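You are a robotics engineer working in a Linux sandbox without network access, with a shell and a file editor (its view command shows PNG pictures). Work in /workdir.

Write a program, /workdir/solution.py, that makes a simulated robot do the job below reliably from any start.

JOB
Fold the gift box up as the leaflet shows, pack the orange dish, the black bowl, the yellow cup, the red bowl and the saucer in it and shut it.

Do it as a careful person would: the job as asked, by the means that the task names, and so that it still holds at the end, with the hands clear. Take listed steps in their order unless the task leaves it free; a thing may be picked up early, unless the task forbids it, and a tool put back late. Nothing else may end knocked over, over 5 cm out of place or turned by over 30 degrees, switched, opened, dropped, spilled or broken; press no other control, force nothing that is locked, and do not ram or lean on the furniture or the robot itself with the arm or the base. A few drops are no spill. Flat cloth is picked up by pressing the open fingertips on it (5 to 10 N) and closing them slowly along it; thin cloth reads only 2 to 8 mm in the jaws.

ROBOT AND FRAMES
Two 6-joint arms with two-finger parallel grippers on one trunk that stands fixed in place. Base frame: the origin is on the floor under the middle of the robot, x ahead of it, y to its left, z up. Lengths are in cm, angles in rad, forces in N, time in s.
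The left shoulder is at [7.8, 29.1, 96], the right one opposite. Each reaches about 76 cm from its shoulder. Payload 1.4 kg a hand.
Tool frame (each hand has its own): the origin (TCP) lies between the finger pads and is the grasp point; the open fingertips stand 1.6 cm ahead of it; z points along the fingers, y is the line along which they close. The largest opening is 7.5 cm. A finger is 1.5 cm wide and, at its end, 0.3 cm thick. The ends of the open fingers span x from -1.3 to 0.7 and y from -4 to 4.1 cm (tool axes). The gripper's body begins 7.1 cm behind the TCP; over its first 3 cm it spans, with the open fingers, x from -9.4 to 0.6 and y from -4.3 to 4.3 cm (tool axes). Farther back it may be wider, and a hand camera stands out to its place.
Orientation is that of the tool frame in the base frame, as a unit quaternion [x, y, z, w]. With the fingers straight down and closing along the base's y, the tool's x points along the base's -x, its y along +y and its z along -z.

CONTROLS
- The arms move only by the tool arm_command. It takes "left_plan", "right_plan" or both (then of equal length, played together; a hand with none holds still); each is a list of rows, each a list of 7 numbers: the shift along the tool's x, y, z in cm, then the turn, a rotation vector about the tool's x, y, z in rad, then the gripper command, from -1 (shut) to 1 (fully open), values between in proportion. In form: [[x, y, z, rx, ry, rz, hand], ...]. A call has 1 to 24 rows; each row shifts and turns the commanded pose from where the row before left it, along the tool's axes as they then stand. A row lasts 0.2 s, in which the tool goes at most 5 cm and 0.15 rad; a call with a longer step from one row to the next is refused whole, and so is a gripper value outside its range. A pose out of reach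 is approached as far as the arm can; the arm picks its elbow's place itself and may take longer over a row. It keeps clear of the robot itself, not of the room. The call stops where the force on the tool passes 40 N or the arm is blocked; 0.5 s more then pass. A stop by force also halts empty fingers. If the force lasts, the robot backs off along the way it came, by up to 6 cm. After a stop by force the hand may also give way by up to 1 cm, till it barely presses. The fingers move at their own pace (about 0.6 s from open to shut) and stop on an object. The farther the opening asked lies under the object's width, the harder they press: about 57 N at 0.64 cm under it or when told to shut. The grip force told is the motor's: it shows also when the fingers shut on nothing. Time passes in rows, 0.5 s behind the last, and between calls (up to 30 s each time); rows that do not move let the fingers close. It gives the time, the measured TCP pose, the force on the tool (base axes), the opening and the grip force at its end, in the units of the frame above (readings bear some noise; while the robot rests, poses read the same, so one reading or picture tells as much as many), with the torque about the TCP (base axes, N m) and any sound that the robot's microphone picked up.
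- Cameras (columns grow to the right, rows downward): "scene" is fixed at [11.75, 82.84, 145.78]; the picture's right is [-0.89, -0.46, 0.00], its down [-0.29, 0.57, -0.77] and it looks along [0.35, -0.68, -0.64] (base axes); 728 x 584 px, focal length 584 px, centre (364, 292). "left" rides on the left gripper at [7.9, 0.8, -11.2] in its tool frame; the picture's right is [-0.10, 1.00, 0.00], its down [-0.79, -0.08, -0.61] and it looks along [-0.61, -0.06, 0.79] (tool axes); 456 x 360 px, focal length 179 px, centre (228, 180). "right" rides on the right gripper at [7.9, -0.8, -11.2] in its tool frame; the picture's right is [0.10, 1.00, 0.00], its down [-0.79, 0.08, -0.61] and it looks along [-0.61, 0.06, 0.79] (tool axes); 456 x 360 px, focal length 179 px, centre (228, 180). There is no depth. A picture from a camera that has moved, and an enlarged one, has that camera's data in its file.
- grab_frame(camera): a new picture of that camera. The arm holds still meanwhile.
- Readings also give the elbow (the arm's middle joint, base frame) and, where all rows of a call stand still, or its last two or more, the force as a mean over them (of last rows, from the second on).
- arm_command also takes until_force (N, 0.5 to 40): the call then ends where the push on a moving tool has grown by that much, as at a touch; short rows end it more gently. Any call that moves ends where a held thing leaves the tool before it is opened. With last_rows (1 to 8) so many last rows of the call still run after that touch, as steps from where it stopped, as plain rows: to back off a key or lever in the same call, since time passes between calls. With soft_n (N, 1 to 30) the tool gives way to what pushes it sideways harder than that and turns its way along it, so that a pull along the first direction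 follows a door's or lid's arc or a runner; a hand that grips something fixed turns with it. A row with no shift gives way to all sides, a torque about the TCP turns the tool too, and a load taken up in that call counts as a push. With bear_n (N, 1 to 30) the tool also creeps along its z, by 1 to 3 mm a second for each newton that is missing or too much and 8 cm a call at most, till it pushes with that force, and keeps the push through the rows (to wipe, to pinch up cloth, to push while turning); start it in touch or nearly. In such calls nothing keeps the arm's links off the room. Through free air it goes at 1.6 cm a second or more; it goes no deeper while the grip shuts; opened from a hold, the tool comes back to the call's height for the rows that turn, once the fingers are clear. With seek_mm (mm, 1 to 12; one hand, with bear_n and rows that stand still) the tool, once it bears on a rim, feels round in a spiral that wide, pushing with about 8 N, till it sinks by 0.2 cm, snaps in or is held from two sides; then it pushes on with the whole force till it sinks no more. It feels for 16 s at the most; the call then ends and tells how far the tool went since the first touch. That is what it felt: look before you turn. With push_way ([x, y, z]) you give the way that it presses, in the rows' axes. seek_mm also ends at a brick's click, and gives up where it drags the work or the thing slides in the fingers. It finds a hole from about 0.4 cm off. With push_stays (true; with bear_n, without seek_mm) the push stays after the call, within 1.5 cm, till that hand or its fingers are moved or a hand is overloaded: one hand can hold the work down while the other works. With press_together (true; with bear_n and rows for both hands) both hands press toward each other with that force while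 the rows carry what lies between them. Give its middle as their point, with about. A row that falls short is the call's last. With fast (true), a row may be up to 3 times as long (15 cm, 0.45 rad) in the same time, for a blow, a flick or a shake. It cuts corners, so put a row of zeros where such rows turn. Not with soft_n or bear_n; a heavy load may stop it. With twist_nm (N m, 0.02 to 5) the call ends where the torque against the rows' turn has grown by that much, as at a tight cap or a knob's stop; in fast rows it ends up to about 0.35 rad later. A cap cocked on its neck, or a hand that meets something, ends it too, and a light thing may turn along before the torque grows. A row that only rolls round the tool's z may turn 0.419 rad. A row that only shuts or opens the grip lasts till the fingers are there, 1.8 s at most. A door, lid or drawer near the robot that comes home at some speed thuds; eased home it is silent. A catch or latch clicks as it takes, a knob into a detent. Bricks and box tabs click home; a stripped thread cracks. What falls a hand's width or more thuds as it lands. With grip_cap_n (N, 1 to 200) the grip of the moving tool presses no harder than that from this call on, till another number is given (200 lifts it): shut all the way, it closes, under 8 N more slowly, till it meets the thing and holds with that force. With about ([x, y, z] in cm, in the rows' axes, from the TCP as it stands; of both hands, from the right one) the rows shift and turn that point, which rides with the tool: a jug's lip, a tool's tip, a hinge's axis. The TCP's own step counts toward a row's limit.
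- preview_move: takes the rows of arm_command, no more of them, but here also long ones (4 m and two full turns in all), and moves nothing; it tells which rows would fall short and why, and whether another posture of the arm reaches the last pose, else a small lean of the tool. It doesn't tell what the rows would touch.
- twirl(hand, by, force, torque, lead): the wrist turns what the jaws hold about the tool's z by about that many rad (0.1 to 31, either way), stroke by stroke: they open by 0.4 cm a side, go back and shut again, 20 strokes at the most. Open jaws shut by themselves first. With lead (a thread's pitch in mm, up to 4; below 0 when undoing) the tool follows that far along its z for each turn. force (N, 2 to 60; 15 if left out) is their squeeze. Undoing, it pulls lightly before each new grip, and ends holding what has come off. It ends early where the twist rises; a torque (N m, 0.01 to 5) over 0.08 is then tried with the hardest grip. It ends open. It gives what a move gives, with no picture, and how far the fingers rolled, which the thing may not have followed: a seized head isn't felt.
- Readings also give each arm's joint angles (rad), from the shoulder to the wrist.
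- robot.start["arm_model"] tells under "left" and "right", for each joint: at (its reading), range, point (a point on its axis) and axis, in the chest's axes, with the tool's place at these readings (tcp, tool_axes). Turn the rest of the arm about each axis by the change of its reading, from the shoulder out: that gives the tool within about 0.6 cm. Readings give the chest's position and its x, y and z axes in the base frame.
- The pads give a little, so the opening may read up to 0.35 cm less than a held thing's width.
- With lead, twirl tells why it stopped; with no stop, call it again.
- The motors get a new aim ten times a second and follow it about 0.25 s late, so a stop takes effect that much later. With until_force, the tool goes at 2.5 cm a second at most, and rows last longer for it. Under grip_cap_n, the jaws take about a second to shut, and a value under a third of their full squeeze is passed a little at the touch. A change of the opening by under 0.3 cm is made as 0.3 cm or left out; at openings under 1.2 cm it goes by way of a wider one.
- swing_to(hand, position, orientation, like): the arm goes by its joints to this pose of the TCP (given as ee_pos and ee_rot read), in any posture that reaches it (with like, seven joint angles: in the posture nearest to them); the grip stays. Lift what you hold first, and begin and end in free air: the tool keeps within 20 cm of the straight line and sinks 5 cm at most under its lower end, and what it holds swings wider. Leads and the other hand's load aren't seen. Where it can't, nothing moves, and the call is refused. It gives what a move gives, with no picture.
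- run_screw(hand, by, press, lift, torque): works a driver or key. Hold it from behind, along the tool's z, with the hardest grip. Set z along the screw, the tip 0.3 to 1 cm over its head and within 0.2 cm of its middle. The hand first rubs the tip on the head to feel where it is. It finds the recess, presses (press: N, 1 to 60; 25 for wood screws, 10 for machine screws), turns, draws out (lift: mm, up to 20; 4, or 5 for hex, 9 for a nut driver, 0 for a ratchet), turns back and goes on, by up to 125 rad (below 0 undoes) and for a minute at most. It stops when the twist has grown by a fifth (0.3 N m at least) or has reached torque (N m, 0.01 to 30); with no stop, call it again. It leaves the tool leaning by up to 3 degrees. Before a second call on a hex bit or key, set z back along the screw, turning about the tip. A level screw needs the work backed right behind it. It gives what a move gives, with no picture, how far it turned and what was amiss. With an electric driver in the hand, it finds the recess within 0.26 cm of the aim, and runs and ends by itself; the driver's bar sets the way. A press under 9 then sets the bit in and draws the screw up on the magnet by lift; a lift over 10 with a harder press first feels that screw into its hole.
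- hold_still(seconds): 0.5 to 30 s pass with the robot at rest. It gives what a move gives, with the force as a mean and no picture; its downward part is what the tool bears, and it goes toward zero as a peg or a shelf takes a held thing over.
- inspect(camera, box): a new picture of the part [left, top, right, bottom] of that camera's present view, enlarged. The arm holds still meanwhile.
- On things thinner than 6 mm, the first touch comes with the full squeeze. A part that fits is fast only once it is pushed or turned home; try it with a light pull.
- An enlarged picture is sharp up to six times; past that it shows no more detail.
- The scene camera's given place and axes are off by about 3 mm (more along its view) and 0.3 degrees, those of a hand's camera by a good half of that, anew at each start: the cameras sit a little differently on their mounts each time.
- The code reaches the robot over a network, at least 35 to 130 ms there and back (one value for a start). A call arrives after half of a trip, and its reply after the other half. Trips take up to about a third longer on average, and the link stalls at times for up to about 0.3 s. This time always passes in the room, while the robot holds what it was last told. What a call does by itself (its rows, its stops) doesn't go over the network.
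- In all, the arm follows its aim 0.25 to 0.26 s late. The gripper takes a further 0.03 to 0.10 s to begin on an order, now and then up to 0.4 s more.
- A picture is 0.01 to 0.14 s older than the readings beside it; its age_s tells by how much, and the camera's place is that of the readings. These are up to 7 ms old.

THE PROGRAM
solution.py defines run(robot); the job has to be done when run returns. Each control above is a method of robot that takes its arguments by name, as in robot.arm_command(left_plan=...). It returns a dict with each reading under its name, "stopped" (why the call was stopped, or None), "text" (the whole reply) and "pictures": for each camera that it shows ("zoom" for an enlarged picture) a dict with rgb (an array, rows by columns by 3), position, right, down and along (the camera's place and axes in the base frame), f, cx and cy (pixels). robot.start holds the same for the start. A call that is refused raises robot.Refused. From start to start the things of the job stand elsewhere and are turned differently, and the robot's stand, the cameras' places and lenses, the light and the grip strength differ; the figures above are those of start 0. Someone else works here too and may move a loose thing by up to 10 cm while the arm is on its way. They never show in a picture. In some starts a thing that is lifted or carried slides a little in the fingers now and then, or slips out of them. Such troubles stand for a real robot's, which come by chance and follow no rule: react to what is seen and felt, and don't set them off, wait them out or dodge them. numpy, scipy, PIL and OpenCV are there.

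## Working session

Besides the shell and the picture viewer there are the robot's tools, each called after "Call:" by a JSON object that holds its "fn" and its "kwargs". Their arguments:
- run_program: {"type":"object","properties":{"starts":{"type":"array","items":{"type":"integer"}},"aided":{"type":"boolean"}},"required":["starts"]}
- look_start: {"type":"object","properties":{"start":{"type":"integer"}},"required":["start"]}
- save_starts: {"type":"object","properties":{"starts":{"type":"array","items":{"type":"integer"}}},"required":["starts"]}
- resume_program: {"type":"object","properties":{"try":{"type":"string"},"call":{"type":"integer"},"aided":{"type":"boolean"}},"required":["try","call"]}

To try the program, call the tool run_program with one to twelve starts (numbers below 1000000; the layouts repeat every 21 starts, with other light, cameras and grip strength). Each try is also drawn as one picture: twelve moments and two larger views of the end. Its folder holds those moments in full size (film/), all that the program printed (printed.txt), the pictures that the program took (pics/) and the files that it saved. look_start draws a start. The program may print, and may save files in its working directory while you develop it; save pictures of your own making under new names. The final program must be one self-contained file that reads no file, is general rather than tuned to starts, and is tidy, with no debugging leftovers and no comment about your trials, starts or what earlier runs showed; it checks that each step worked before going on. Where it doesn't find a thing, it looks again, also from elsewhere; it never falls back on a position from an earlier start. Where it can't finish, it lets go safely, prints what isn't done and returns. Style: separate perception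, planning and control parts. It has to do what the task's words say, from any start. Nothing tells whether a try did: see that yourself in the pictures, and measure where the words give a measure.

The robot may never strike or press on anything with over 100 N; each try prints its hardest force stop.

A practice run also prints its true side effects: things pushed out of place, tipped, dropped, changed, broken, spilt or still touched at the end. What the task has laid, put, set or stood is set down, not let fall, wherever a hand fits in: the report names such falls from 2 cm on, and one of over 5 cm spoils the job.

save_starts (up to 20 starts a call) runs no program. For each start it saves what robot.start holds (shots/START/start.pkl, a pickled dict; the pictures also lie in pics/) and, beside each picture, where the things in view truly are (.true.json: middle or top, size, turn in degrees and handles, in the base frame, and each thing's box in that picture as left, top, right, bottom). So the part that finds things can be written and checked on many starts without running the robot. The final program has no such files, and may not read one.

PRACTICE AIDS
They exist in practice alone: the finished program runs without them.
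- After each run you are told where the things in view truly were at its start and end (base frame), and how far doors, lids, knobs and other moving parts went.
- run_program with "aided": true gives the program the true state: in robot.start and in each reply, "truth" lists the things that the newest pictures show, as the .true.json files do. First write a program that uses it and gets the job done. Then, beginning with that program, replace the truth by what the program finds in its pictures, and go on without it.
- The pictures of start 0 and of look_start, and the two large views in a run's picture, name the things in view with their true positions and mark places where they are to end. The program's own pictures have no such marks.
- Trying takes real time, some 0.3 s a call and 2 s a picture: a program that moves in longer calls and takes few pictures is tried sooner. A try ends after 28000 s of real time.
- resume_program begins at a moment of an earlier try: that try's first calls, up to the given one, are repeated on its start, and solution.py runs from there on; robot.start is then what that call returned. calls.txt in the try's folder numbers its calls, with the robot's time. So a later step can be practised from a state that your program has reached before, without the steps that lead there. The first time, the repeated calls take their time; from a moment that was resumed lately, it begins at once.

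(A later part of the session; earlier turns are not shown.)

```bash
cd /workdir; head -c 29000 src/f_job.py
```

```text
# ======================================================================================
# Control: moving about and looking
# ======================================================================================

class Motion:
    """Moves that all tasks are made of."""

    def __init__(self, robot):
        self.rig, self.room = Rig(robot), Room()
        self.planner, self.arms, self.belief = Planner(self.room), self.rig.arms, self.rig.belief

    @property
    def box(self):
        return self.belief.box

    def balls(self, hand):
        return arm_balls(hand, self.arms[hand].posture(), self.arms[hand].opening)

    def clearance(self, hand, opening, held=None):
        shapes = [self.box] + [box for box, _ in self.belief.open_guesses()]
        return self.planner.clearance(hand, opening, shapes, self.balls(OTHER[hand]), held)

    def travel(self, hand, goal, held=None):
        """Takes a hand through free air to a goal; the jaws stay as they are if they hold a dish."""
        route = self.planner.route(hand, self.arms[hand].posture(), nearest_posture(hand, goal.tcp, goal.rot),
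                                   self.clearance(hand, goal.opening, held))
        self.rig.move({hand: [step.but(opening=None if held else goal.opening) for step in route]},
                      16 if held else 22, free=True)

    def rest(self, hand):
        goal = Goal(vec(27, 44 * HANDS[hand], TABLE + 24), DOWN, TIP, FULL_OPENING)
        if np.linalg.norm(self.arms[hand].point() - goal.point) > 5:
            self.travel(hand, goal)

    def lift(self, hand, height, opening=0.0):
        """Takes the load off a hand, opens it slowly and raises it."""
        arm = self.arms[hand]
        goal = unloaded(arm.goal).but(point=arm.point(arm.goal.at))
        path = [goal] + [goal.but(opening=part * opening) for part in (0.5, 0.7, 0.85, 1, 1) if opening]
        self.insist(hand, path + [path[-1].but(height * UP)], 10, free=True)

    def insist(self, hand, path, speed, against=None, **options):
        """Follows a path under load, while a hand that holds the box takes up half of the sideways push.

        Jaws that close round a turning panel may be taken for a lost grip; the other hand, which
        that stop unloads, then presses anew, and the path goes on.
        """
        arm, pressing = self.arms[hand], self.arms[OTHER[hand]].goal
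        for stops in itertools.count():
            goals = {hand: path}
            if against:
                goals[OTHER[hand]] = [against.but(force=against.force - goal.force * vec(0.5, 0.5, 0)) for goal in path]
            try:
                if stops and pressing.force.any():
                    self.rig.move({OTHER[hand]: [pressing]}, 5)
                return self.rig.move(goals, speed, **options)
            except Setback as setback:
                if "left the tool" not in str(setback) or stops == 4:
                    raise
            misses = [np.linalg.norm(arm.point(goal.at) - goal.point) for goal in path]
            path = path[min(int(np.argmin(misses)) + 1, len(path) - 1):]

    def pursue(self, hand, path, ways, offset=NO_FORCE, against=None):
        """Follows a path at an offset, which grows, though never upward, till the tool is at the end along some base axes.

        Returns the offset.
        """
        arm, end = self.arms[hand], path[-1]
        for _ in range(3):
            self.insist(hand, [goal.but(offset) for goal in path], 5, against, dwell=1, grip_cap_n=200)
            before, path = offset, [end]
            offset = np.clip(offset + (end.point - arm.point(end.at)) * ways, -3.5, (3.5, 3.5, 0))
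            if np.linalg.norm(offset - before) < 0.5:
                break
        return offset

    def land(self, hand, goal):
        """Brings a hand down on a spot, anew if friction in its joints has put it aside, and then loads it."""
        arm, offset = self.arms[hand], np.zeros(3)
        for _ in range(3):
            self.rig.settle(hand, unloaded(goal).but(offset + UP), 0.2, 8)
            self.insist(hand, [unloaded(goal).but(offset), goal.but(offset, force=0.2 * goal.force, moment=0.2 * goal.moment)],
                        4, dwell=1)
            miss = (arm.point(goal.at) - goal.point) * vec(1, 1, 0)
            if np.linalg.norm(miss) < 0.35:
                break
            offset -= 0.8 * miss
        self.insist(hand, [goal.but(offset)], 4, dwell=1)

    def clench(self, hand, goal):
        """Shuts the jaws with their full squeeze; they may stall where they were in touch before."""
        arm = self.arms[hand]
        for _ in range(3):
            self.insist(hand, [goal.but(opening=0.0)], 4, dwell=4, grip_cap_n=200)
            if arm.squeeze > 35:
                break
            self.insist(hand, [goal.but(opening=arm.opening + 1.4)], 4, dwell=3)

    def wait(self, seconds):
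        self.rig.call("hold_still", seconds=seconds)

    def let_go_of_all(self):
        """Frees both hands from whatever they touch, the less loaded one first."""
        for arm in sorted(self.arms.values(), key=lambda arm: arm.goal.force[2], reverse=True):
            for back, up in ((4, 4), (0, 6), (2, 0)):
                here = Goal(arm.point(), arm.pose()[1])
                if here.point[2] > TABLE + 22:
                    break
                try:
                    openings = np.minimum(arm.opening + vec(0.2, 0.5, 0.8, 1.2, 1.6), FULL_OPENING)
                    path = [here] + [here.but(opening=opening) for opening in openings] + [here.backed(back)]
                    self.insist(arm.hand, path + [path[-1].but(up * UP)], 6, free=True)
                    break
                except Setback as setback:
                    print(f"backing off: {setback}")


class Looking(Motion):
    """Keeps the beliefs about the box, the room and the dishes up to date."""

    SIGHTS = [(48, -38), (48, 38), (30, -25), (30, 25), (64, -25), (64, 25), (35, -52), (35, 52), (45, -5), (45, 5)]

    def picture(self, camera):
        return self.rig.scene_close_up(self.box.point((0, 6, 0)), 30) if camera == "scene" else self.rig.view(camera)

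    def look(self, hand):
        """Takes pictures, with the hand's own camera first, until one shows the box and nothing unexpected.

        Returns those taken, if any showed the box.
        """
        views, seen = [], False
        for camera in (hand, "scene", OTHER[hand]):
            views.append(self.picture(camera))
            rumours = len(self.belief.rumours)
            seen |= self.belief.update(views[-1])
            if seen and len(self.belief.rumours) == rumours:
                break
        if seen:
            return views
        for view in views:
            if self.belief.find_again(view):
                self.belief.update(self.picture(hand))
                return views
        return None

    def go_to_see(self, hand, target, bearing=0.0):
        """Takes a hand to where its camera sees a point; returns whether there is such a place."""
        self.rest(OTHER[hand])
        goal = self.planner.lookout(hand, target, bearing, self.clearance(hand, FULL_OPENING))
        if goal:
            self.travel(hand, goal)
        return goal is not None

    def review(self, hand, names, guesses=()):
        """Looks, from elsewhere if need be, until the box's place and some of its creases are known.

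        Of guesses at a chain of creases, the front wall or the lid tells which is right.
        """
        def known():
            return seen and not set(names) & (set(self.belief.unsure()) | self.belief.unseen)

        if guesses:
            names = {"front wall", "lid"} & set(guesses[0][1])
        self.belief.changed(names, guesses)
        seen = self.look(hand)
        if seen and not known():
            self.belief.update(self.picture("scene"))
        for hand, bearing in itertools.product((hand, OTHER[hand]), (0, 45 * DEG, -45 * DEG)):
            if known():
                break
            target = np.mean([self.box.hinge(name)[0] for name in names] + [self.box.point((0, 0, 0))], 0)
            if self.go_to_see(hand, target, bearing):
                seen = self.look(hand) or seen
        self.belief.guesses = []
        if not seen:
            raise Setback("the box isn't as expected")

    def survey(self):
        """Finds the box, the table and the leaflet, from the first pictures and, where they don't do, from others."""
        views = [self.rig.view(camera, self.rig.robot.start["pictures"][camera]) for camera in ("scene", *HANDS)]
        views = [view for view in views if self.belief.update(view)]
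        for hand, aside in itertools.product(HANDS, (8, -8, 0)):
            if len(views) >= 2:
                break
            arm = self.arms[hand]
            self.rig.move({hand: [Goal(vec(28, (22 + aside) * HANDS[hand], TABLE + 27), DOWN, TIP, arm.grip)]}, 15, free=True)
            views += [view for view in map(self.rig.view, ("scene", hand)) if self.belief.update(view)]
        self.room.survey(views, self.box)
        if self.room.outline is None:
            raise Failed("the box isn't to be seen")
        self.room.note(self.room.sightings(views, DISHES), 0.62)

    def lost_dishes(self):
        return [name for name in DISHES if name not in self.room.dishes and name not in self.belief.contents]

    def seek_dishes(self):
        """Looks in the box and all over the table for the dishes whose places aren't known, less choosy as it goes."""
        sights, best = [self.box.place[:2]] * self.belief.locked + self.SIGHTS, {}
        for count, (bearing, (x, y)) in enumerate(itertools.product((0, 45 * DEG, -45 * DEG), sights)):
            hand = "left" if y > 0 else "right"
            if self.lost_dishes() and self.go_to_see(hand, vec(x, y, TABLE), bearing):
                views = [self.rig.view(hand), self.rig.view("scene")]
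                self.belief.update(views[0])
                best = {name: max(sighting, best.get(name, sighting))
                        for name, sighting in self.room.sightings(views, self.lost_dishes()).items()}
                self.room.note(best, max(0.3, 0.75 - 0.04 * count))
        for name in self.lost_dishes():
            raise Failed(f"the {name} isn't to be seen")

    def confirm(self, hand, planned, names=(), held=False):
        """Looks once more before the hand sets to work: things may have been moved while it was on its way."""
        dishes, views = dict(self.room.dishes), self.look(hand)
        if not views:
            if held:
                return
            raise Setback("the box isn't as expected")
        if (np.linalg.norm((self.box.place - planned.place) * vec(1, 1, 12)) > 2.5
                or any(abs(self.box.fold(name) - planned.fold(name)) > 12 * DEG for name in names)):
            raise Changed("the box isn't as planned")
        near = [name for name in dishes if np.linalg.norm(dishes[name] - self.box.point((0, 6, 0))) < 35]
        self.room.note(self.room.sightings(views[:1], near), 0.68)
        for name in near:
            if np.linalg.norm(self.room.dishes[name] - dishes[name]) > 4:
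                raise Changed(f"the {name} isn't where it was")


# ======================================================================================
# Control: folding
# ======================================================================================

class Folding(Looking):
    """One method for each kind of task on the box."""

    def get_ready(self, task, height):
        """Brings the hands into place for a task; returns the working hand and its style."""
        planned, hand, style = self.box, task.way.hand, task.way.style
        if task.holder:
            holder, above = OTHER[hand], task.holding.ready(task.holding.goals(planned, task.holder.style)[0], 5)
            if not balls_gap(arm_balls(holder, nearest_posture(holder, above.tcp, above.rot)), self.balls(hand)) > 7:
                self.rest(hand)
            self.travel(holder, above)
            self.confirm(holder, planned)
            self.hold(task.holding, task.holder)
        else:
            self.rest(OTHER[hand])
        self.travel(hand, task.ready(task.goals(self.box, style)[0], height))
        self.confirm(hand, planned, {task.name} & set(PANELS), bool(task.holder))
        return hand, style

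    def hold(self, holding, way):
        goal = holding.goals(self.box, way.style)[0]
        self.rig.settle(way.hand, holding.ready(goal, holding.hover), 0.4)
        self.insist(way.hand, [unloaded(goal)] * 3 + [goal], 5, grip_cap_n=200)

    def expect(self, name, angle, spread, slide):
        """A panel has been let go at about an angle, and the box may have slid."""
        self.belief.expect(name, angle, spread)
        self.belief.loosen_place(slide)

    def drag(self, task):
        hand, _ = self.get_ready(task, 5)
        self.hold(task, task.way)
        holds = {way.hand: (holding, way.style) for holding, way in ((task, task.way), (task.holding, task.holder)) if way}
        boxes = [self.box.placed(*place) for place in path_between(self.box.place, task.path[-1])]
        paths = {}
        for each, (holding, style) in holds.items():
            goals = [holding.goals(box, style)[0] for box in boxes]
            pull = TABLE_FRICTION * holding.press * unit((goals[-1].point - self.arms[each].point()) * vec(1, 1, 0))
            paths[each] = [goal.but(force=goal.force + pull) for goal in goals]
        try:
            self.rig.move(paths, 7, dwell=1)
            misses = {each: (path[-1].point - self.arms[each].point()) * vec(1, 1, 0) for each, path in paths.items()}
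            self.rig.move({each: [paths[each][-1].but(miss)] for each, miss in misses.items()}, 7, dwell=1)
        finally:
            self.belief.slid(min(boxes, key=lambda box: np.linalg.norm(
                task.goals(box, task.way.style)[0].point - self.arms[hand].point())).place)
        for each, (holding, _) in holds.items():
            self.lift(each, 8, holding.opening)
        self.review(hand, [])

    def prise(self, task):
        hand, style = self.get_ready(task, 4)
        arm, crease = self.arms[hand], task.section(self.box, style)
        self.land(hand, task.landing(crease, task.GAP))
        taken, squeezing = task.landing(crease, 0.0), crease.length - 1.2
        self.insist(hand, [taken.but(opening=squeezing)], 4, dwell=6, grip_cap_n=task.squeeze)
        foot = max(0.0, task.FOOT + arm.opening + 0.15 - taken.opening)
        first = crease.pinch(crease.rest, foot, task.press, task.thrust)
        error = (arm.point(first.at) - first.point) * vec(1, 1, 0)

        def rolled(begin, end, step):
            return [crease.pinch(angle, foot, task.press, task.thrust).but(error, opening=squeezing)
                    for angle in (begin, *steps(begin, end, step))]

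        angle, peak = crease.rest, crease.rest + crease.roll
        while arm.squeeze > 1.5 and angle < peak:
            begin, angle = angle, min(angle + task.ROLL / 2 + DEG, peak)
            self.insist(hand, rolled(begin, angle, 1.5 * DEG), 4)
        if arm.squeeze > 1.5:
            self.wait(4)
        crease.rest = rest = max(crease.rest, kept_angle(angle))
        path = rolled(angle, rest + 5 * DEG, 4 * DEG)
        path += [path[-1].but(opening=min(arm.opening + gap, FULL_OPENING), force=-8 * UP) for gap in (0.0, 0.4, 0.8, 1.4)]
        self.insist(hand, path + [unloaded(path[-1]), unloaded(path[-1]).but(4 * UP)], 6)
        self.expect(task.name, 0.8 * rest, 10 * DEG, 0.4)
        self.review(hand, [task.name])

    def bend(self, task):
        hand, style = self.get_ready(task, 4.5)
        crease = task.section(self.box, style)
        bite = task.bite(crease)
        self.rig.settle(hand, crease.fork(crease.rest, bite, 0, 0.7, 0.7), speed=8)
        self.insist(hand, [crease.fork(crease.rest, bite, task.PRESS)], 4, dwell=2, grip_cap_n=200)
        self.insist(hand, [crease.fork(angle, bite, task.PRESS) for angle in steps(crease.rest, task.peak, 5 * DEG)], 5)
        self.wait(5)
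        crease.rest = rest = max(crease.rest, kept_angle(task.peak))
        path = [crease.fork(angle, bite, 4) for angle in steps(task.peak, rest, 6 * DEG)]
        path += [crease.fork(rest, bite, 0, gap / 2, gap) for gap in steps(0, 1.6, 0.25)]
        self.insist(hand, path + [path[-1].but((bite + 3) * UP)], 7)
        self.expect(task.name, rest, 10 * DEG, 1.0)
        self.review(hand, [task.name])

    def flatten(self, task):
        hand, style = self.get_ready(task, 5)
        crease = task.section(self.box, style)
        foot = task.foot(crease)
        landing = task.goal(crease, foot, crease.rest, 0.6)
        self.rig.settle(hand, unloaded(landing).but(UP), 0.2, 8)
        self.insist(hand, [unloaded(landing), landing], 4, dwell=1)
        self.insist(hand, task.stroke(crease, foot), 1.5, grip_cap_n=200, dwell=1)
        self.wait(6)
        crease.rest = max(crease.rest, task.kept)
        path = task.stroke(crease, foot)[::-1] + [task.goal(crease, foot, crease.rest, 1.0)]
        self.insist(hand, path + [unloaded(path[-1]), unloaded(path[-1]).backed(5).but(UP)], 6)
        self.expect(task.name, crease.rest, 8 * DEG, 1.2)
        for child in NAMES:
            if PANELS[child].parent == task.name:
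                self.belief.loosen(child, 3 * DEG)
        self.review(hand, [task.name])

    def swing(self, task):
        hand, style = self.get_ready(task, 5)
        box, crease = self.box, task.section(self.box, style)
        self.rig.settle(hand, task.astride(crease, 3.2), 0.3, 8)
        taken, rest = crease.rest + task.AHEAD, max(crease.rest, task.kept)
        path = [task.astride(crease, 1.4), task.turning(box, style, taken).but(opening=0.6)]
        path += [task.turning(box, style, angle) for angle in (taken, *steps(taken, task.peak, 7 * DEG))]
        self.pursue(hand, path, vec(1, 1, 0))
        self.wait(4)
        box = box.folded(task.name, rest)
        path = [task.turning(box, style, angle) for angle in steps(task.peak, rest, 7 * DEG)]
        path += [unloaded(path[-1]).but(opening=opening) for opening in steps(0.3, 2.7, 0.6)]
        self.insist(hand, path + [path[-1].but(6 * UP)], 8)
        self.lift(OTHER[hand], 6)
        self.expect(task.name, rest, 10 * DEG, 0.3)
        self.belief.loosen(PANELS[task.name].parent, 2 * DEG)
        self.review(hand, [task.name])

    def review_result(self, hand, task, spread=0):
        """Tells which shape a task has left a chain of creases in; with a spread, it may be as it was."""
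        self.belief.loosen_place(0.4)
        self.review(hand, task.chain[:1], task.guesses(self.box, spread))

    def raise_front(self, task):
        hand, style = self.get_ready(task, 4)
        holder, box = self.arms[OTHER[hand]].goal, self.box
        self.rig.settle(hand, unloaded(task.goals(box, style)[0]), 0.4, 8)
        first, *_, last = task.angles(box)
        path = [task.goal(box, style, angle) for angle in (first, *steps(first, last, 4 * DEG))]
        self.insist(hand, path, 6, holder, grip_cap_n=200)
        self.wait(4)
        path = [unloaded(task.goal(box, style, angle)) for angle in steps(last, 70 * DEG, 6 * DEG)]
        self.insist(hand, path + [path[-1].backed(6)], 8, holder)
        self.lift(OTHER[hand], 8)
        self.review_result(hand, task, 6)

    def break_top(self, task):
        hand, style = self.get_ready(task, 9)
        arm, holder, box = self.arms[hand], self.arms[OTHER[hand]].goal, self.box
        astride, (tilt, front), moment = task.astride(box, style, 2.4), task.stages(box)[0], task.MOMENT
        self.rig.move({hand: [task.ready(astride, 8), task.ready(astride, 4)]}, 8, free=True)
        self.rig.settle(hand, astride.backed(1.5), 0.15, 8)
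        self.insist(hand, [astride], 4, dwell=1)
        self.clench(hand, task.goal(box, style, tilt, front, 0.0))
        if arm.opening < 0.1:
            raise Setback("the jaws have missed the inner wall")
        front, at_peak = task.front_at(box, arm.point(arm.goal.at)), 0
        for _ in range(12):
            tilt = min(tilt + 15 * DEG * (front < 45 * DEG), task.TILT)
            aim = max(task.FRONT, front - 15 * DEG)
            self.insist(hand, [task.goal(box, style, tilt, aim, moment)], 5, holder, dwell=1)
            front = task.front_at(box, arm.point(arm.goal.at))
            moment = float(np.clip(moment + 0.8 * (front - aim) / DEG, 15, 90))
            at_peak += tilt == task.TILT
            if at_peak == 3 or front > SQUARE:
                break
        self.wait(5)
        path = [task.astride(task.outcome(box), style, opening) for opening in steps(-0.5, 2.6, 0.5).clip(0)]
        self.insist(hand, path + [path[-1].backed(7)], 7, holder)
        self.lift(OTHER[hand], 8)
        self.review_result(hand, task)

    def tuck(self, task):
        hand, style = self.get_ready(task, 5)
        arm, holder, box = self.arms[hand], self.arms[OTHER[hand]].goal, self.box

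        def stroke(begin, end):
            return [task.goal(box, style, stage) for stage in (begin, *steps(begin, end, 0.15))]

        def height_over(stage):
            goal = task.goal(box, style, stage)
            return (arm.point(goal.at) - goal.point)[2]

        self.rig.settle(hand, unloaded(task.goals(box, style)[0]), 0.4, 8)
        self.pursue(hand, stroke(0, task.MARKS[0]), vec(1, 1, 0), against=holder)
        offset, wary = NO_FORCE, self.planner.attempts[str(task)] < 3
        for begin, end in itertools.pairwise(task.MARKS):
            if wary and begin == task.PAST_EARS and height_over(begin) > 1:
                print(f"{task}: it has landed on an ear")
                self.lift(hand, 8, FULL_OPENING)
                break
            offset = self.pursue(hand, stroke(begin, end), UP, offset, holder)
        else:
            self.insist(hand, [task.goal(box, style, end).but(offset, opening=0.0)], 5, holder, dwell=4)
            self.pinch_walls(task, box, holder)
        self.lift(OTHER[hand], 8)
        self.review_result(hand, task)

    def pinch_again(self, task):
        hand, style = self.get_ready(task, 6)
        self.rig.settle(hand, task.goals(self.box, style)[0], 0.3, 8)
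        self.pinch_walls(task, self.box)
        self.review_result(hand, task)

    def pinch_walls(self, task, box, holder=None):
        """Pinches both walls hard at the floor, then lightly higher up, where the jaws draw the tabs down into their slots."""
        hand, style, arm = task.way.hand, task.way.style, self.arms[task.way.hand]
        path = [task.pinch(box, style, *stage) for stage in ((3.0, 1.9, 3), (2.0, 2.15, 4), (1.0, 2.4, 4))]
        self.insist(hand, path, 4, holder, dwell=2, grip_cap_n=200)
        short = np.clip((arm.point(path[-1].at) - path[-1].point)[2], 0.0, 1.0)
        self.insist(hand, [path[-1].but(-1.5 * short * UP)], 4, holder, dwell=2)
        path = [task.pinch(box, style, 1.0 - short, width, 0) for width in (2.0, 1.5, 1.0) for _ in range(3)]
        self.insist(hand, path, 4, holder)
        self.clench(hand, path[-1])
        high = task.pinch(box, style, 2.8, 1.0, 0)
        for squeeze in (8, 12, 18, None):
            here = unloaded(arm.goal).but(point=arm.point(arm.goal.at))
            path = [here] + [here.but(opening=opening) for opening in steps(0.6, 2.2, 0.4)]
            self.insist(hand, path + [high.but(opening=2.2)], 5, holder, dwell=1, grip_cap_n=200)
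            if self.belief.locked or not squeeze:
                break
            low = task.pinch(box, style, 0.9, 1.0, squeeze + 2).but(opening=0.0)
            self.insist(hand, [high.but(opening=0.0)], 4, holder, dwell=8, grip_cap_n=squeeze)
            self.insist(hand, [high.but(opening=0.0, force=low.force / 2), low], 3, holder, dwell=3)
        self.insist(hand, [high.but(6 * UP, opening=2.6)], 7, holder)

    def seat(self, task):
        hand, style = self.get_ready(task, 4)
        goal = task.goals(self.box, style)[0]
        self.rig.settle(hand, unloaded(goal).but(UP), 0.2)
        self.insist(hand, [goal.but(force=-press * UP) for press in (4, 8, 12, 16, 20, 25) for _ in range(3)], 4)
        self.lift(hand, 6)
        if self.belief.locked:
            self.belief.expect_angles(task.outcome(self.box), dict.fromkeys(FRONT[1:], 0.5 * DEG))
        self.review_result(hand, task)

    def lift_lid(self, task):
        hand, style = self.get_ready(task, 6)
        box, first = self.box, self.box.fold("back wall")
        astride = task.goal(box, style, first, 2.4)
        self.rig.move({hand: [astride.backed(4.5)]}, 8, free=True)
        self.rig.settle(hand, astride, 0.3, 8)
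        self.insist(hand, [astride.but(opening=1.0), astride.but(opening=0.0)], 5, dwell=4, grip_cap_n=16)
        self.insist(hand, [task.goal(box, style, angle) for angle in steps(first, task.peak, 4 * DEG)], 7)
        self.wait(4)
        rest = 13 * DEG
        box = box.folded("back wall", rest)
        path = [unloaded(task.goal(box, style, angle)) for angle in steps(task.peak, rest, 5 * DEG)]
        path += [task.goal(box, style, rest, opening) for opening in (0.6, 1.2, 2.4)]
        self.insist(hand, path + [path[-1].backed(6)], 8)
        self.lift(OTHER[hand], 8, task.holding.opening)
        self.belief.loosen("flap", 5 * DEG)
        self.review_result(hand, task)

    def sweep(self, task, box, first, last, speed=8):
        self.insist(task.way.hand, [task.goal(box, task.way.style, angle) for angle in steps(first, last, 3 * DEG)], speed)

    def push_lid(self, task):
        hand, style = self.get_ready(task, 5)
        box = self.box
        self.rig.settle(hand, unloaded(task.goals(box, style)[0]), 0.4, 8)
        self.sweep(task, box, task.rest(box), task.peak)
        self.wait(4)
        path = [unloaded(task.goal(box, style, angle)) for angle in steps(task.peak, 44 * DEG, 4 * DEG)]
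        self.insist(hand, path + [path[-1].backed(6)], 8)
        self.lift(OTHER[hand], 8, task.holding.opening)
        self.review_result(hand, task, 6)

    def shut(self, task):
        hand, style = self.get_ready(task, 5)
        box, other, horn = self.box, OTHER[hand], task.holding

        def lean(first, last, slack, press):
            return [horn.leaning(box, task.holder.style, angle, slack, press) for angle in steps(first, last, 6 * DEG)]

        def bear(angle, press):
            """Returns whether the lid has come down to the angle."""
            goal = task.goal(box, style, angle)
            self.insist(hand, [goal.but(force=-press * UP)], 4, dwell=2)
            return self.arms[hand].point()[2] < goal.point[2] + 0.1

        self.rig.settle(hand, unloaded(task.goals(box, style)[0]), 0.4, 8)
        self.sweep(task, box, task.rest(box), task.UPRIGHT)
        loose = [horn.leaning(box, task.holder.style, angle, horn.snug(horn.WIDE) + 0.35 - horn.snug(angle))
                 for angle in (0, 0, 0, *steps(0, horn.WIDE, 6 * DEG))]
        self.insist(other, loose + lean(horn.WIDE, horn.WIDE, 0, 3), 5)
        self.sweep(task, box, task.UPRIGHT, task.LANDED, 6)
        bear(task.LANDED, 2)
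        self.insist(other, lean(horn.WIDE, horn.STEEP, 0.1, 2), 3, dwell=1)
        for angle in steps(task.LANDED, task.GUIDED, 4.5 * DEG):
            bear(angle, 3)
        guided = any(bear(task.GUIDED, press) for press in (4, 6, 8, 10, 12))
        if not guided:
            self.lift(hand, 15)
        path = lean(horn.STEEP, 45 * DEG, 0.4, 0)
        self.insist(other, path + [path[-1].backed(2), path[-1].backed(9)], 5)
        if guided:
            for press in (5, 9):
                bear(task.peak, press)
            self.wait(4)
            self.lift(hand, 15)
        self.wait(8)
        self.review_result(hand, task)

    def press_lid(self, task):
        hand, style = self.get_ready(task, 6)
        goal = task.goals(self.box, style)[0]
        self.insist(hand, [unloaded(goal), goal], 4, dwell=2)
        self.wait(8)
        self.lift(hand, 15)
        self.wait(8)
        self.review_result(hand, task)


# ======================================================================================
# Control: the dishes
# ======================================================================================

class Packing(Looking):
    GRIP = 20.0

    def spot_dish(self, hand, name, around, half):
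        """Where the hand's camera sees a dish on the level of a point near it; None if it doesn't."""
        view = self.rig.view(hand)
        score, centre = self.room.sighting(view, colour_kinds(view), DISHES[name], around, (half, half))
        return vec(*centre) if score > 0.2 + 0.02 * half else None

    def take(self, task):
        """Grips a dish, after feeling the table beside it; returns the goal at which it does."""
        name, hand, (_, heading, *grip) = task.name, task.taken.hand, task.taken.style
        arm, planned, heading = self.arms[hand], self.room.dishes[name], heading + self.box.yaw
        taking = task.taking(self.box, planned)
        self.rest(O
```

```bash
cd /workdir; tail -c +29001 src/f_job.py
```

```text
THER[hand])
        self.travel(hand, taking.goal(planned, heading, *grip).backed(6))
        centre = self.spot_dish(hand, name, planned, 13)
        if centre is None:
            del self.room.dishes[name]
            raise Changed(f"the {name} isn't where it was")
        self.room.dishes[name] = centre
        if np.linalg.norm(centre - planned) > 3:
            raise Changed(f"the {name} isn't where it was")
        goal = taking.goal(centre, heading, *grip)
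        self.rig.settle(hand, goal.backed(3), 0.2, 8)
        centre = self.spot_dish(hand, name, centre, 2)
        if centre is None:
            raise Setback(f"the {name} can't be seen from close by")
        goal = taking.goal(centre, heading, *grip)
        touch = goal.but((TABLE - lowest_tip(goal.tcp, goal.rot, goal.opening)) * UP, force=-4 * UP)
        self.insist(hand, [goal.backed(2), goal, touch], 4, dwell=1)
        centre[2] = lowest_tip(*arm.pose(), arm.opening)
        felt = self.spot_dish(hand, name, centre, 1.5)
        goal = taking.goal(centre if felt is None else felt, heading, *grip)
        self.insist(hand, [goal], 4, dwell=1)
        for dwell in (6, 3, 3, 3):
            self.insist(hand, [goal.but(opening=0.0)], 4, dwell=dwell, grip_cap_n=self.GRIP)
            if arm.squeeze > self.GRIP / 2:
                break
        return goal

    def holds(self, task):
        arm = self.arms[task.way.hand]
        return arm.squeeze > 3 and max(0.12, task.width - 0.9) < arm.opening < task.width + 0.5

    def set_down(self, hand, goal):
        """Lowers a held dish till it bears on what is under it, and opens the jaws slowly."""
        arm, holding = self.arms[hand], goal.but(opening=None)
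        self.rig.settle(hand, holding.but(3 * UP), 0.2, 8)
        self.insist(hand, [holding.but(UP), holding, holding.but(force=-3.5 * UP)], 3, dwell=1)
        down = holding.but(point=arm.point(goal.at), force=-UP)
        path = [down.but(opening=opening) for opening in steps(arm.opening, goal.opening, 0.4) for _ in range(2)]
        self.insist(hand, path, 4, dwell=2)
        self.insist(hand, [unloaded(path[-1]).but(height * UP) for height in (0, 2.5, 7)], 5, free=True)

    def bring(self, task, taken):
        """Takes a dish from the goal at which it was gripped to the task's spot."""
        hand, name, style = task.way.hand, task.name, task.way.style
        arm = self.arms[hand]

        def check_grip():
            if not self.holds(task):
                raise Setback(f"the {name} isn't in the hand")

        check_grip()
        self.rig.move({hand: [taken.but(7 * UP, opening=None)]}, 8, free=True)
        check_grip()
        self.travel(hand, task.goals(self.box, style)[1], name)
        check_grip()
        if isinstance(task, Pack):
            view = self.rig.view(hand)
            view.hide(arm.point(TIP - UP) + (DISHES[name].points - UP) * 1.3, 0.3)
            if not (self.belief.update(view, 0.55) or self.belief.update(self.picture("scene"))):
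                raise Setback("the box isn't as expected")
        self.set_down(hand, task.goals(self.box, style)[0])

    def transfer(self, task):
        """Moves a dish, or puts it back if it can't be brought to its spot; then looks where it stands."""
        hand, name, taken = task.way.hand, task.name, self.take(task)
        try:
            self.bring(task, taken)
        except Setback:
            if self.holds(task):
                self.rig.move({hand: [unloaded(self.arms[hand].goal).but(5 * UP, opening=None)]}, 8, free=True)
                self.travel(hand, taken.but(7 * UP), name)
                self.set_down(hand, taken)
            raise
        finally:
            del self.room.dishes[name]
        centre = self.spot_dish(hand, name, self.box.point(task.way.style[0]), 3)
        if centre is not None:
            self.room.dishes[name] = centre

    def count_packed(self):
        """A dish that lies in the box is packed, unless it would hinder the lid and can be taken again."""
        for name, centre in list(self.room.dishes.items()):
            spot, task = self.box.local(centre), Pack(name, self.box)
            if self.belief.locked and np.abs(spot[:2]).max() < 7.5 and (
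                    task.gaps(spot[None], self.box)[0] > -0.8 or self.planner.attempts[str(task)] > 3
                    or self.planner.choose_transfer(task, self.box) == math.inf):
                self.belief.contents[name] = vec(*spot[:2], CARD)
                del self.room.dishes[name]


# ======================================================================================
# The job
# ======================================================================================

class Job(Folding, Packing):
    SKILLS = {Drag: Folding.drag, Slide: Folding.drag, Prise: Folding.prise, Bend: Folding.bend,
              Flatten: Folding.flatten, Swing: Folding.swing, Raise: Folding.raise_front, Break: Folding.break_top,
              Tuck: Folding.tuck, Pinch: Folding.pinch_again, Seat: Folding.seat, Lift: Folding.lift_lid,
              Push: Folding.push_lid, Shut: Folding.shut, Press: Folding.press_lid,
              Park: Packing.transfer, Draw: Packing.transfer, Pack: Packing.transfer}
    SETBACKS = 6

    def __init__(self, robot):
        super().__init__(robot)
        self.doubts = None      # after a setback, the creases that may have changed
        self.guesses = []       # and the shapes that they may have made

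    def carry_out(self, task):
        """Makes one attempt at a task."""
        if self.planner.attempts[str(task)] >= task.tries:
            raise Failed(f"no attempt to {task} has worked")
        try:
            self.SKILLS[type(task)](self, task)
        except Changed as change:
            print(f"{task}: {change}")
            self.let_go_of_all()
        except Setback as setback:
            print(f"{task}: {setback}")
            self.doubts = [name for name in task.touched if not (self.belief.locked and name in FRONT)]
            self.guesses = task.guesses(self.box, 10)[::-1]
        finally:
            self.planner.note(task)

    def take_stock(self):
        self.let_go_of_all()
        self.belief.loosen_place(1.5)
        for name in self.doubts:
            self.belief.loosen(name, 15 * DEG)
        nearest = min(HANDS, key=lambda hand: np.linalg.norm(self.arms[hand].point() - self.box.point(UP)))
        self.review(nearest, self.doubts, self.guesses)
        self.doubts, self.guesses = None, []

    def step(self):
        """Does the next task; returns whether there was one."""
        if self.doubts is not None:
            self.take_stock()
        self.seek_dishes()
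        self.count_packed()
        task = self.planner.plan(self.box)
        if task:
            self.carry_out(task)
        else:
            for hand in HANDS:
                self.rest(hand)
        return task is not None

    def work(self):
        setbacks = 0
        while True:
            try:
                if not self.step():
                    return
                setbacks = 0
            except Setback as setback:
                print(setback)
                setbacks += 1
                self.doubts = list(self.doubts or []) if setbacks < 3 else [
                    name for name in NAMES[1:] if not (self.belief.locked and name in FRONT)]
                if setbacks == self.SETBACKS:
                    raise

    def give_up(self, reason):
        self.let_go_of_all()
        for hand in HANDS:
            with contextlib.suppress(Setback):
                self.rest(hand)
        left = dict.fromkeys(str(task) for task, _ in self.planner.remaining(self.box))
        print(f"Stopped, as {reason}. Not done: {', '.join(left) or 'clear the hands'}.")


def run(robot):
    job = Job(robot)
    try:
        job.survey()
        job.work()
        print("The box is folded, packed and shut.")
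    except (Failed, Setback) as reason:
        job.give_up(reason)
```

```bash
cd /workdir; cat tmp/sv.py; cat dev/lib.py; cat tmp/sc.py; cat tmp/ld.py; cat tmp/ed.py; ls shots; cat src/e_control.py
```

```text
exec(open('/workdir/dev/lib.py').read())
for n in map(int,sys.argv[1:]):
    r=R0(n); r.Refused=KeyError; job=Job(r)
    try: job.survey()
    except Exception as e: print(n,'EXC',type(e),e); continue
    errs={k[:3]:round(float(np.linalg.norm(job.room.dishes[k][:2]-r.truth[k]['centre'][:2])),1) if k in r.truth else '?' for k in job.room.dishes}
    print(n,errs,'missing',[k[:3] for k in DISHES if k not in job.room.dishes],flush=True)
import glob,json,pickle,sys,time
for f in sorted(glob.glob('/workdir/src/[a-y]_*.py')): exec(compile(open(f).read(),f,'exec'))
from PIL import Image
sys.path.insert(0,'/workdir/dev')
from util import sheet,last,run as rundir,load
np.set_printoptions(precision=2, suppress=True, linewidth=200)
D=math.degrees
def overlay(box,view,z=1.5):
    im=cv2.resize(view.rgb,None,fx=z,fy=z,interpolation=cv2.INTER_CUBIC).copy()
    h=cv2.resize(view.hidden,None,fx=z,fy=z,interpolation=cv2.INTER_NEAREST)
    im[h>0]=im[h>0]*0.6+vec(0,0,70)
    index,points,across,miss,w=match_rims(box,view,3)
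    for p,m,ww in zip(view.project(points)[0],miss,w):
        cv2.circle(im,tuple(((p+.5)*z*4).astype(int).tolist()),5,(0,255,0) if ww>.2 and abs(m)<1.5 else (255,0,0),-1,cv2.LINE_AA,2)
    return im
class R0:
    def __init__(s,n):
        s.start=pickle.load(open(f'/workdir/shots/{n}/start.pkl','rb'))
        s.truth={t['name']:t for c in('left','right','scene') for t in (lambda j:j if isinstance(j,list) else j['things'])(json.load(open(f'/workdir/shots/{n}/pics/000_{c}.true.json')))}
exec(open('/workdir/tmp/ld.py').read())
d=f'/workdir/runs/{int(sys.argv[1]):03d}_start{sys.argv[2]}'
last=None
for f in sorted(glob.glob(d+'/v*.pkl')):
    (m0,c0),vd,png,fresh,m1,locked,cont=pickle.loads(zlib.decompress(open(f,'rb').read()))
    s=m1[Belief.SCENE]; t=fresh.get('gift box',{}).get('centre',[0,0])
    if last is None or np.abs((s-last)*vec(1,1,1,100,100,100)).max()>0.25:
        print(f[-9:],'scene' if vd['hidden'].shape[0]>500 else 'hand ',s[:3].round(2),(s[3:]*100).round(2),'sd',(np.sqrt(np.diag(c0)[48:54])*vec(1,1,1,100,100,100)).round(2),'err',(m1[54:56]-t[:2]).round(1)); last=s
exec(open('/workdir/dev/off.py').read())
import zlib,types
_m=sys.modules.setdefault('sol',types.ModuleType('sol'))
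for _k,_v in list(globals().items()):
    if isinstance(_v,type): setattr(_m,_k,_v)
def mark(run,start,n): return pickle.loads(zlib.decompress(open(f'/workdir/runs/{run:03d}_start{start}/s{n}.pkl','rb').read()))
Belief.guesses=[]; Belief.rumours=[]; Job.guesses=[]
def sub(path, old, new, count=1):
    p='/workdir/src/'+path; s=open(p).read()
    assert s.count(old)>=1, ('missing', path, old[:60])
    assert count!=1 or s.count(old)==1, ('many', path, old[:60])
    open(p,'w').write(s.replace(old,new))
def between(path, first, last, new):
    """replace from the start of `first` up to (not including) `last`"""
    p='/workdir/src/'+path; s=open(p).read()
    assert s.count(first)==1, ('first', s.count(first), first[:60])
    i=s.index(first); j=s.index(last,i+len(first)) if last else len(s)
    open(p,'w').write(s[:i]+new+s[j:])
0
1
10
11
12
13
14
15
16
17
18
19
2
20
21
22
23
24
25
26
27
28
29
3
30
31
32
33
34
35
36
37
38
39
4
5
6
7
8
9

# ======================================================================================
# Control
# ======================================================================================

class Arm:
    """One arm: turns goals into rows, allowing for its calibration, friction and softness."""

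    def __init__(self, hand, belief, reply):
        self.hand, self.belief = hand, belief
        self.q = None
        self.read(reply)
        self.aim = self.q.copy()            # joint angles last commanded
        self.aim_pose = self.read_pose
        self.heading = np.zeros(6)          # the way each joint last went
        self.grip = self.opening
        self.goal = Goal(self.point(), self.pose()[1])

    def read(self, reply):
        q = np.array(reply[self.hand + "_joint angles"])[[0, 1, 3, 4, 5, 6]]
        if self.q is not None:
            self.belief.arm_moved(self.hand, q - self.q)
        self.q = q
        self.read_pose = (np.array(reply[self.hand + "_ee_pos"]),
                          Rotation.from_quat(reply[self.hand + "_ee_rot"]).as_matrix())
        self.opening = reply[self.hand + "_opening"]
        self.squeeze = reply[self.hand + "_grasp_force"]
        self.wrench = np.array([*reply[self.hand + "_wrist_force"], *reply[self.hand + "_moment"]])

    @property
    def strain(self):
        """Each joint's lag behind its command: its torque over its stiffness."""
        return self.aim - self.q

    def twist_per_state(self):
        return self.belief.arm_twist(self.hand, self.q, self.strain)

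    def pose(self):
        """The true TCP and orientation, as far as they are known."""
        twist = self.twist_per_state() @ self.belief.mean
        return self.read_pose[0] + twist[:3], turn(twist[3:]) @ self.read_pose[1]

    def point(self, at=TIP):
        tcp, rot = self.pose()
        return tcp + rot @ at

    def load(self, at=TIP):
        """The force that the tool exerts at a point, from the joints' lag."""
        tcp, rot = self.read_pose
        per_newton = jacobian(self.hand, self.q, tcp + rot @ at)[:3].T / 100 / JOINT_STIFFNESS[:, None]
        lag = self.strain - JOINT_SLACK * self.heading
        return np.linalg.lstsq(per_newton / JOINT_SLACK[:, None], lag / JOINT_SLACK, rcond=None)[0]

    def lag_for(self, q, goal):
        tcp, rot = forward(self.hand, q)
        lag = give(self.hand, q, tcp + rot @ goal.at, goal.force, goal.moment)
        return lag / max(1.0, overreach(self.hand, q, lag))

    def posture(self):
        """The joint angles of a faultless arm that had its tool where this one truly is."""
        q = inverse(self.hand, *self.pose())
        return q if joint_margin(q) > -0.2 else self.q

    def joints_for(self, goal, guess):
        """The readings at which the tool is truly at a goal, and the lag that exerts its load."""
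        q = guess
        for _ in range(3):
            lag = self.lag_for(q, goal)
            twist = self.belief.arm_twist(self.hand, q, lag) @ self.belief.mean
            q = nearest_posture(self.hand, goal.tcp - twist[:3], turn(-twist[3:]) @ goal.rot)
            if joint_margin(q) < -0.1:
                raise Setback(f"the {self.hand} hand can't reach {np.round(goal.point)}")
        return q, self.lag_for(q, goal)

    def waypoints(self, goals, step, turn_step):
        """Goals a row apart, from where the tool is; a load sets in gently, as the tool may not be in touch yet."""
        last = self.goal.but(point=self.point(self.goal.at), rot=self.pose()[1])
        for goal in goals:
            count = None
            while count != 1:
                distance = np.linalg.norm(goal.point - last.tcp - last.rot @ goal.at)
                force_step = min(6.0, 1.2 + 0.5 * np.linalg.norm(last.force))
                count = math.ceil(max(1, distance / step, np.linalg.norm(rotvec_of(last.rot.T @ goal.rot)) / turn_step,
                                      np.linalg.norm(goal.force - last.force) / force_step) - 1e-6)
                last = last.toward(goal, 1 / count)
                yield last

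    def aims(self, goals, step, turn_step):
        """Joint commands with finger openings, one a row."""
        q, lag, aims = self.q, self.lag_for(self.q, self.goal), []
        for goal in self.waypoints(goals, step, turn_step):
            q_next, lag_next = self.joints_for(goal, q)
            self.heading = np.where(np.abs(q_next - q) > 0.0015, np.sign(q_next - q),
                                    np.where(np.abs(lag_next - lag) > 0.003, np.sign(lag_next - lag), self.heading))
            q, lag = q_next, lag_next
            if goal.opening is not None:
                self.grip = goal.opening
            aims.append((q + lag + JOINT_SLACK * self.heading, self.grip))
        self.goal = goals[-1]
        return aims

    def rows(self, aims, limit=1):
        rows = []
        for aim, grip in aims:
            self.aim = np.clip(aim, JOINT_LOW, JOINT_HIGH)
            (tcp, rot), (tcp_next, rot_next) = self.aim_pose, forward(self.hand, self.aim)
            spin = rotvec_of(rot.T @ rot_next)
            count = math.ceil(max(1, np.linalg.norm(tcp_next - tcp) / 4.9 / limit, np.linalg.norm(spin) / 0.148 / limit))
            for i in range(count):
                shift = (rot @ turn(spin * i / count)).T @ (tcp_next - tcp) / count
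                rows.append([*shift.tolist(), *(spin / count).tolist(),
                             float(np.clip(2 * grip / FULL_OPENING - 1, -1, 1))])
            self.aim_pose = tcp_next, rot_next
        return rows

    def note_free(self):
        """After a move through free air, only friction keeps the joints from their command."""
        self.aim = self.q + JOINT_SLACK * self.heading
        self.aim_pose = forward(self.hand, self.aim)

    def infer_command(self):
        """The robot has not taken the rows as given; the motors' torque tells where its command is."""
        self.aim = self.q - give(self.hand, self.q, self.read_pose[0], self.wrench[:3], 100 * self.wrench[3:])
        self.aim_pose = forward(self.hand, self.aim)
        self.goal = Goal(self.point(), self.pose()[1], force=self.load())

    def forget_command(self):
        """At a stop of either arm, the robot sets its commanded poses to the measured ones."""
        self.aim, self.aim_pose = self.q.copy(), self.read_pose
        self.heading = np.zeros(6)
        self.goal = Goal(self.point(), self.pose()[1])


class Rig:
    """Both arms and the cameras."""

    def __init__(self, robot):
        self.robot = robot
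        self.belief = Belief()
        self.arms = {hand: Arm(hand, self.belief, robot.start) for hand in HANDS}
        self.scene_picture = robot.start["pictures"]["scene"]
        self.clicks = 0

    @property
    def box(self):
        return self.belief.box

    def call(self, name, **arguments):
        try:
            reply = getattr(self.robot, name)(**arguments)
        except self.robot.Refused as refusal:
            for arm in self.arms.values():
                arm.infer_command()
            raise Setback(f"a call was refused: {refusal}") from refusal
        if "left_joint angles" in reply:
            for arm in self.arms.values():
                arm.read(reply)
        self.clicks += reply["text"].partition("heard:")[2].partition("\n")[0].count("click")
        if self.clicks >= 2 and not self.belief.locked:
            self.belief.lock()
        return reply

    def play(self, plans, **options):
        """Sends rows, which have to be played to their end."""
        length = max(len(rows) for rows in plans.values())
        for rows in plans.values():
            rows += [[0.0] * 6 + rows[-1][6:]] * (length - len(rows))
        for first in range(0, length, 24):
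            reply = self.call("arm_command", **options,
                              **{hand + "_plan": rows[first:first + 24] for hand, rows in plans.items()})
            if reply["stopped"]:
                for arm in self.arms.values():
                    arm.forget_command()
                raise Setback(reply["stopped"])
            if "out of reach" in reply["text"]:
                for hand in plans:
                    self.arms[hand].infer_command()
                raise Setback("a move fell short")

    def move(self, goals, speed=10.0, free=False, dwell=0, **options):
        """Takes hands through lists of goals at about that many cm a second."""
        plans = {}
        for hand, path in goals.items():
            arm = self.arms[hand]
            aims = arm.aims(path, speed * 0.2, min(0.13, speed * 0.025))
            plans[hand] = arm.rows(aims + aims[-1:] * dwell)
        self.play(plans, **options)
        if free:
            for hand in goals:
                self.arms[hand].note_free()

    def settle(self, hand, goal, tolerance=0.25, speed=10.0):
        """Moves through free air and corrects until the tool is at the goal."""
        arm = self.arms[hand]
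        for _ in range(3):
            self.move({hand: [goal]}, speed, free=True)
            if (np.linalg.norm(arm.point(goal.at) - goal.point) < tolerance
                    and np.linalg.norm(rotvec_of(arm.pose()[1].T @ goal.rot)) < tolerance / 10):
                break

    def view(self, camera, picture=None):
        """A picture with its camera corrected and the robot's own parts masked."""
        if picture is None:
            picture = self.call("grab_frame", camera=camera)["pictures"][camera]
        if camera == "scene":
            matrix = np.zeros((6, len(self.belief.mean)))
            matrix[:, Belief.SCENE] = np.eye(6)
            view = View(picture, np.array(picture["position"], float), matrix)
        else:
            view = View(picture, self.arms[camera].read_pose[0], self.arms[camera].twist_per_state())
        view.correct(self.belief.mean)
        for hand, arm in self.arms.items():
            tcp, rot = arm.pose()
            hulls = [hull @ rot.T + tcp for hull in hand_hulls(arm.opening)]
            if hand == camera:
                hulls = hulls[:-2]
            else:
                hulls += link_hulls(hand, arm.q)
            for hull in hulls:
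                view.hide(hull, 0.15 if hand == camera else 0.5)
        return view

    def scene_close_up(self, centre, radius):
        """An enlarged view from the scene camera."""
        whole = self.view("scene", self.scene_picture)
        pixel, depth = whole.project(centre)
        height, width = whole.hidden.shape
        half = min(radius * whole.f / depth / height * 2, 1.0) * vec(width, height) / 2
        pixel = np.clip(pixel, half, vec(width, height) - half)
        window = [int(v) for v in (*(pixel - half), *(pixel + half))]
        return self.view("scene", self.call("inspect", camera="scene", box=window)["pictures"]["zoom"])
```

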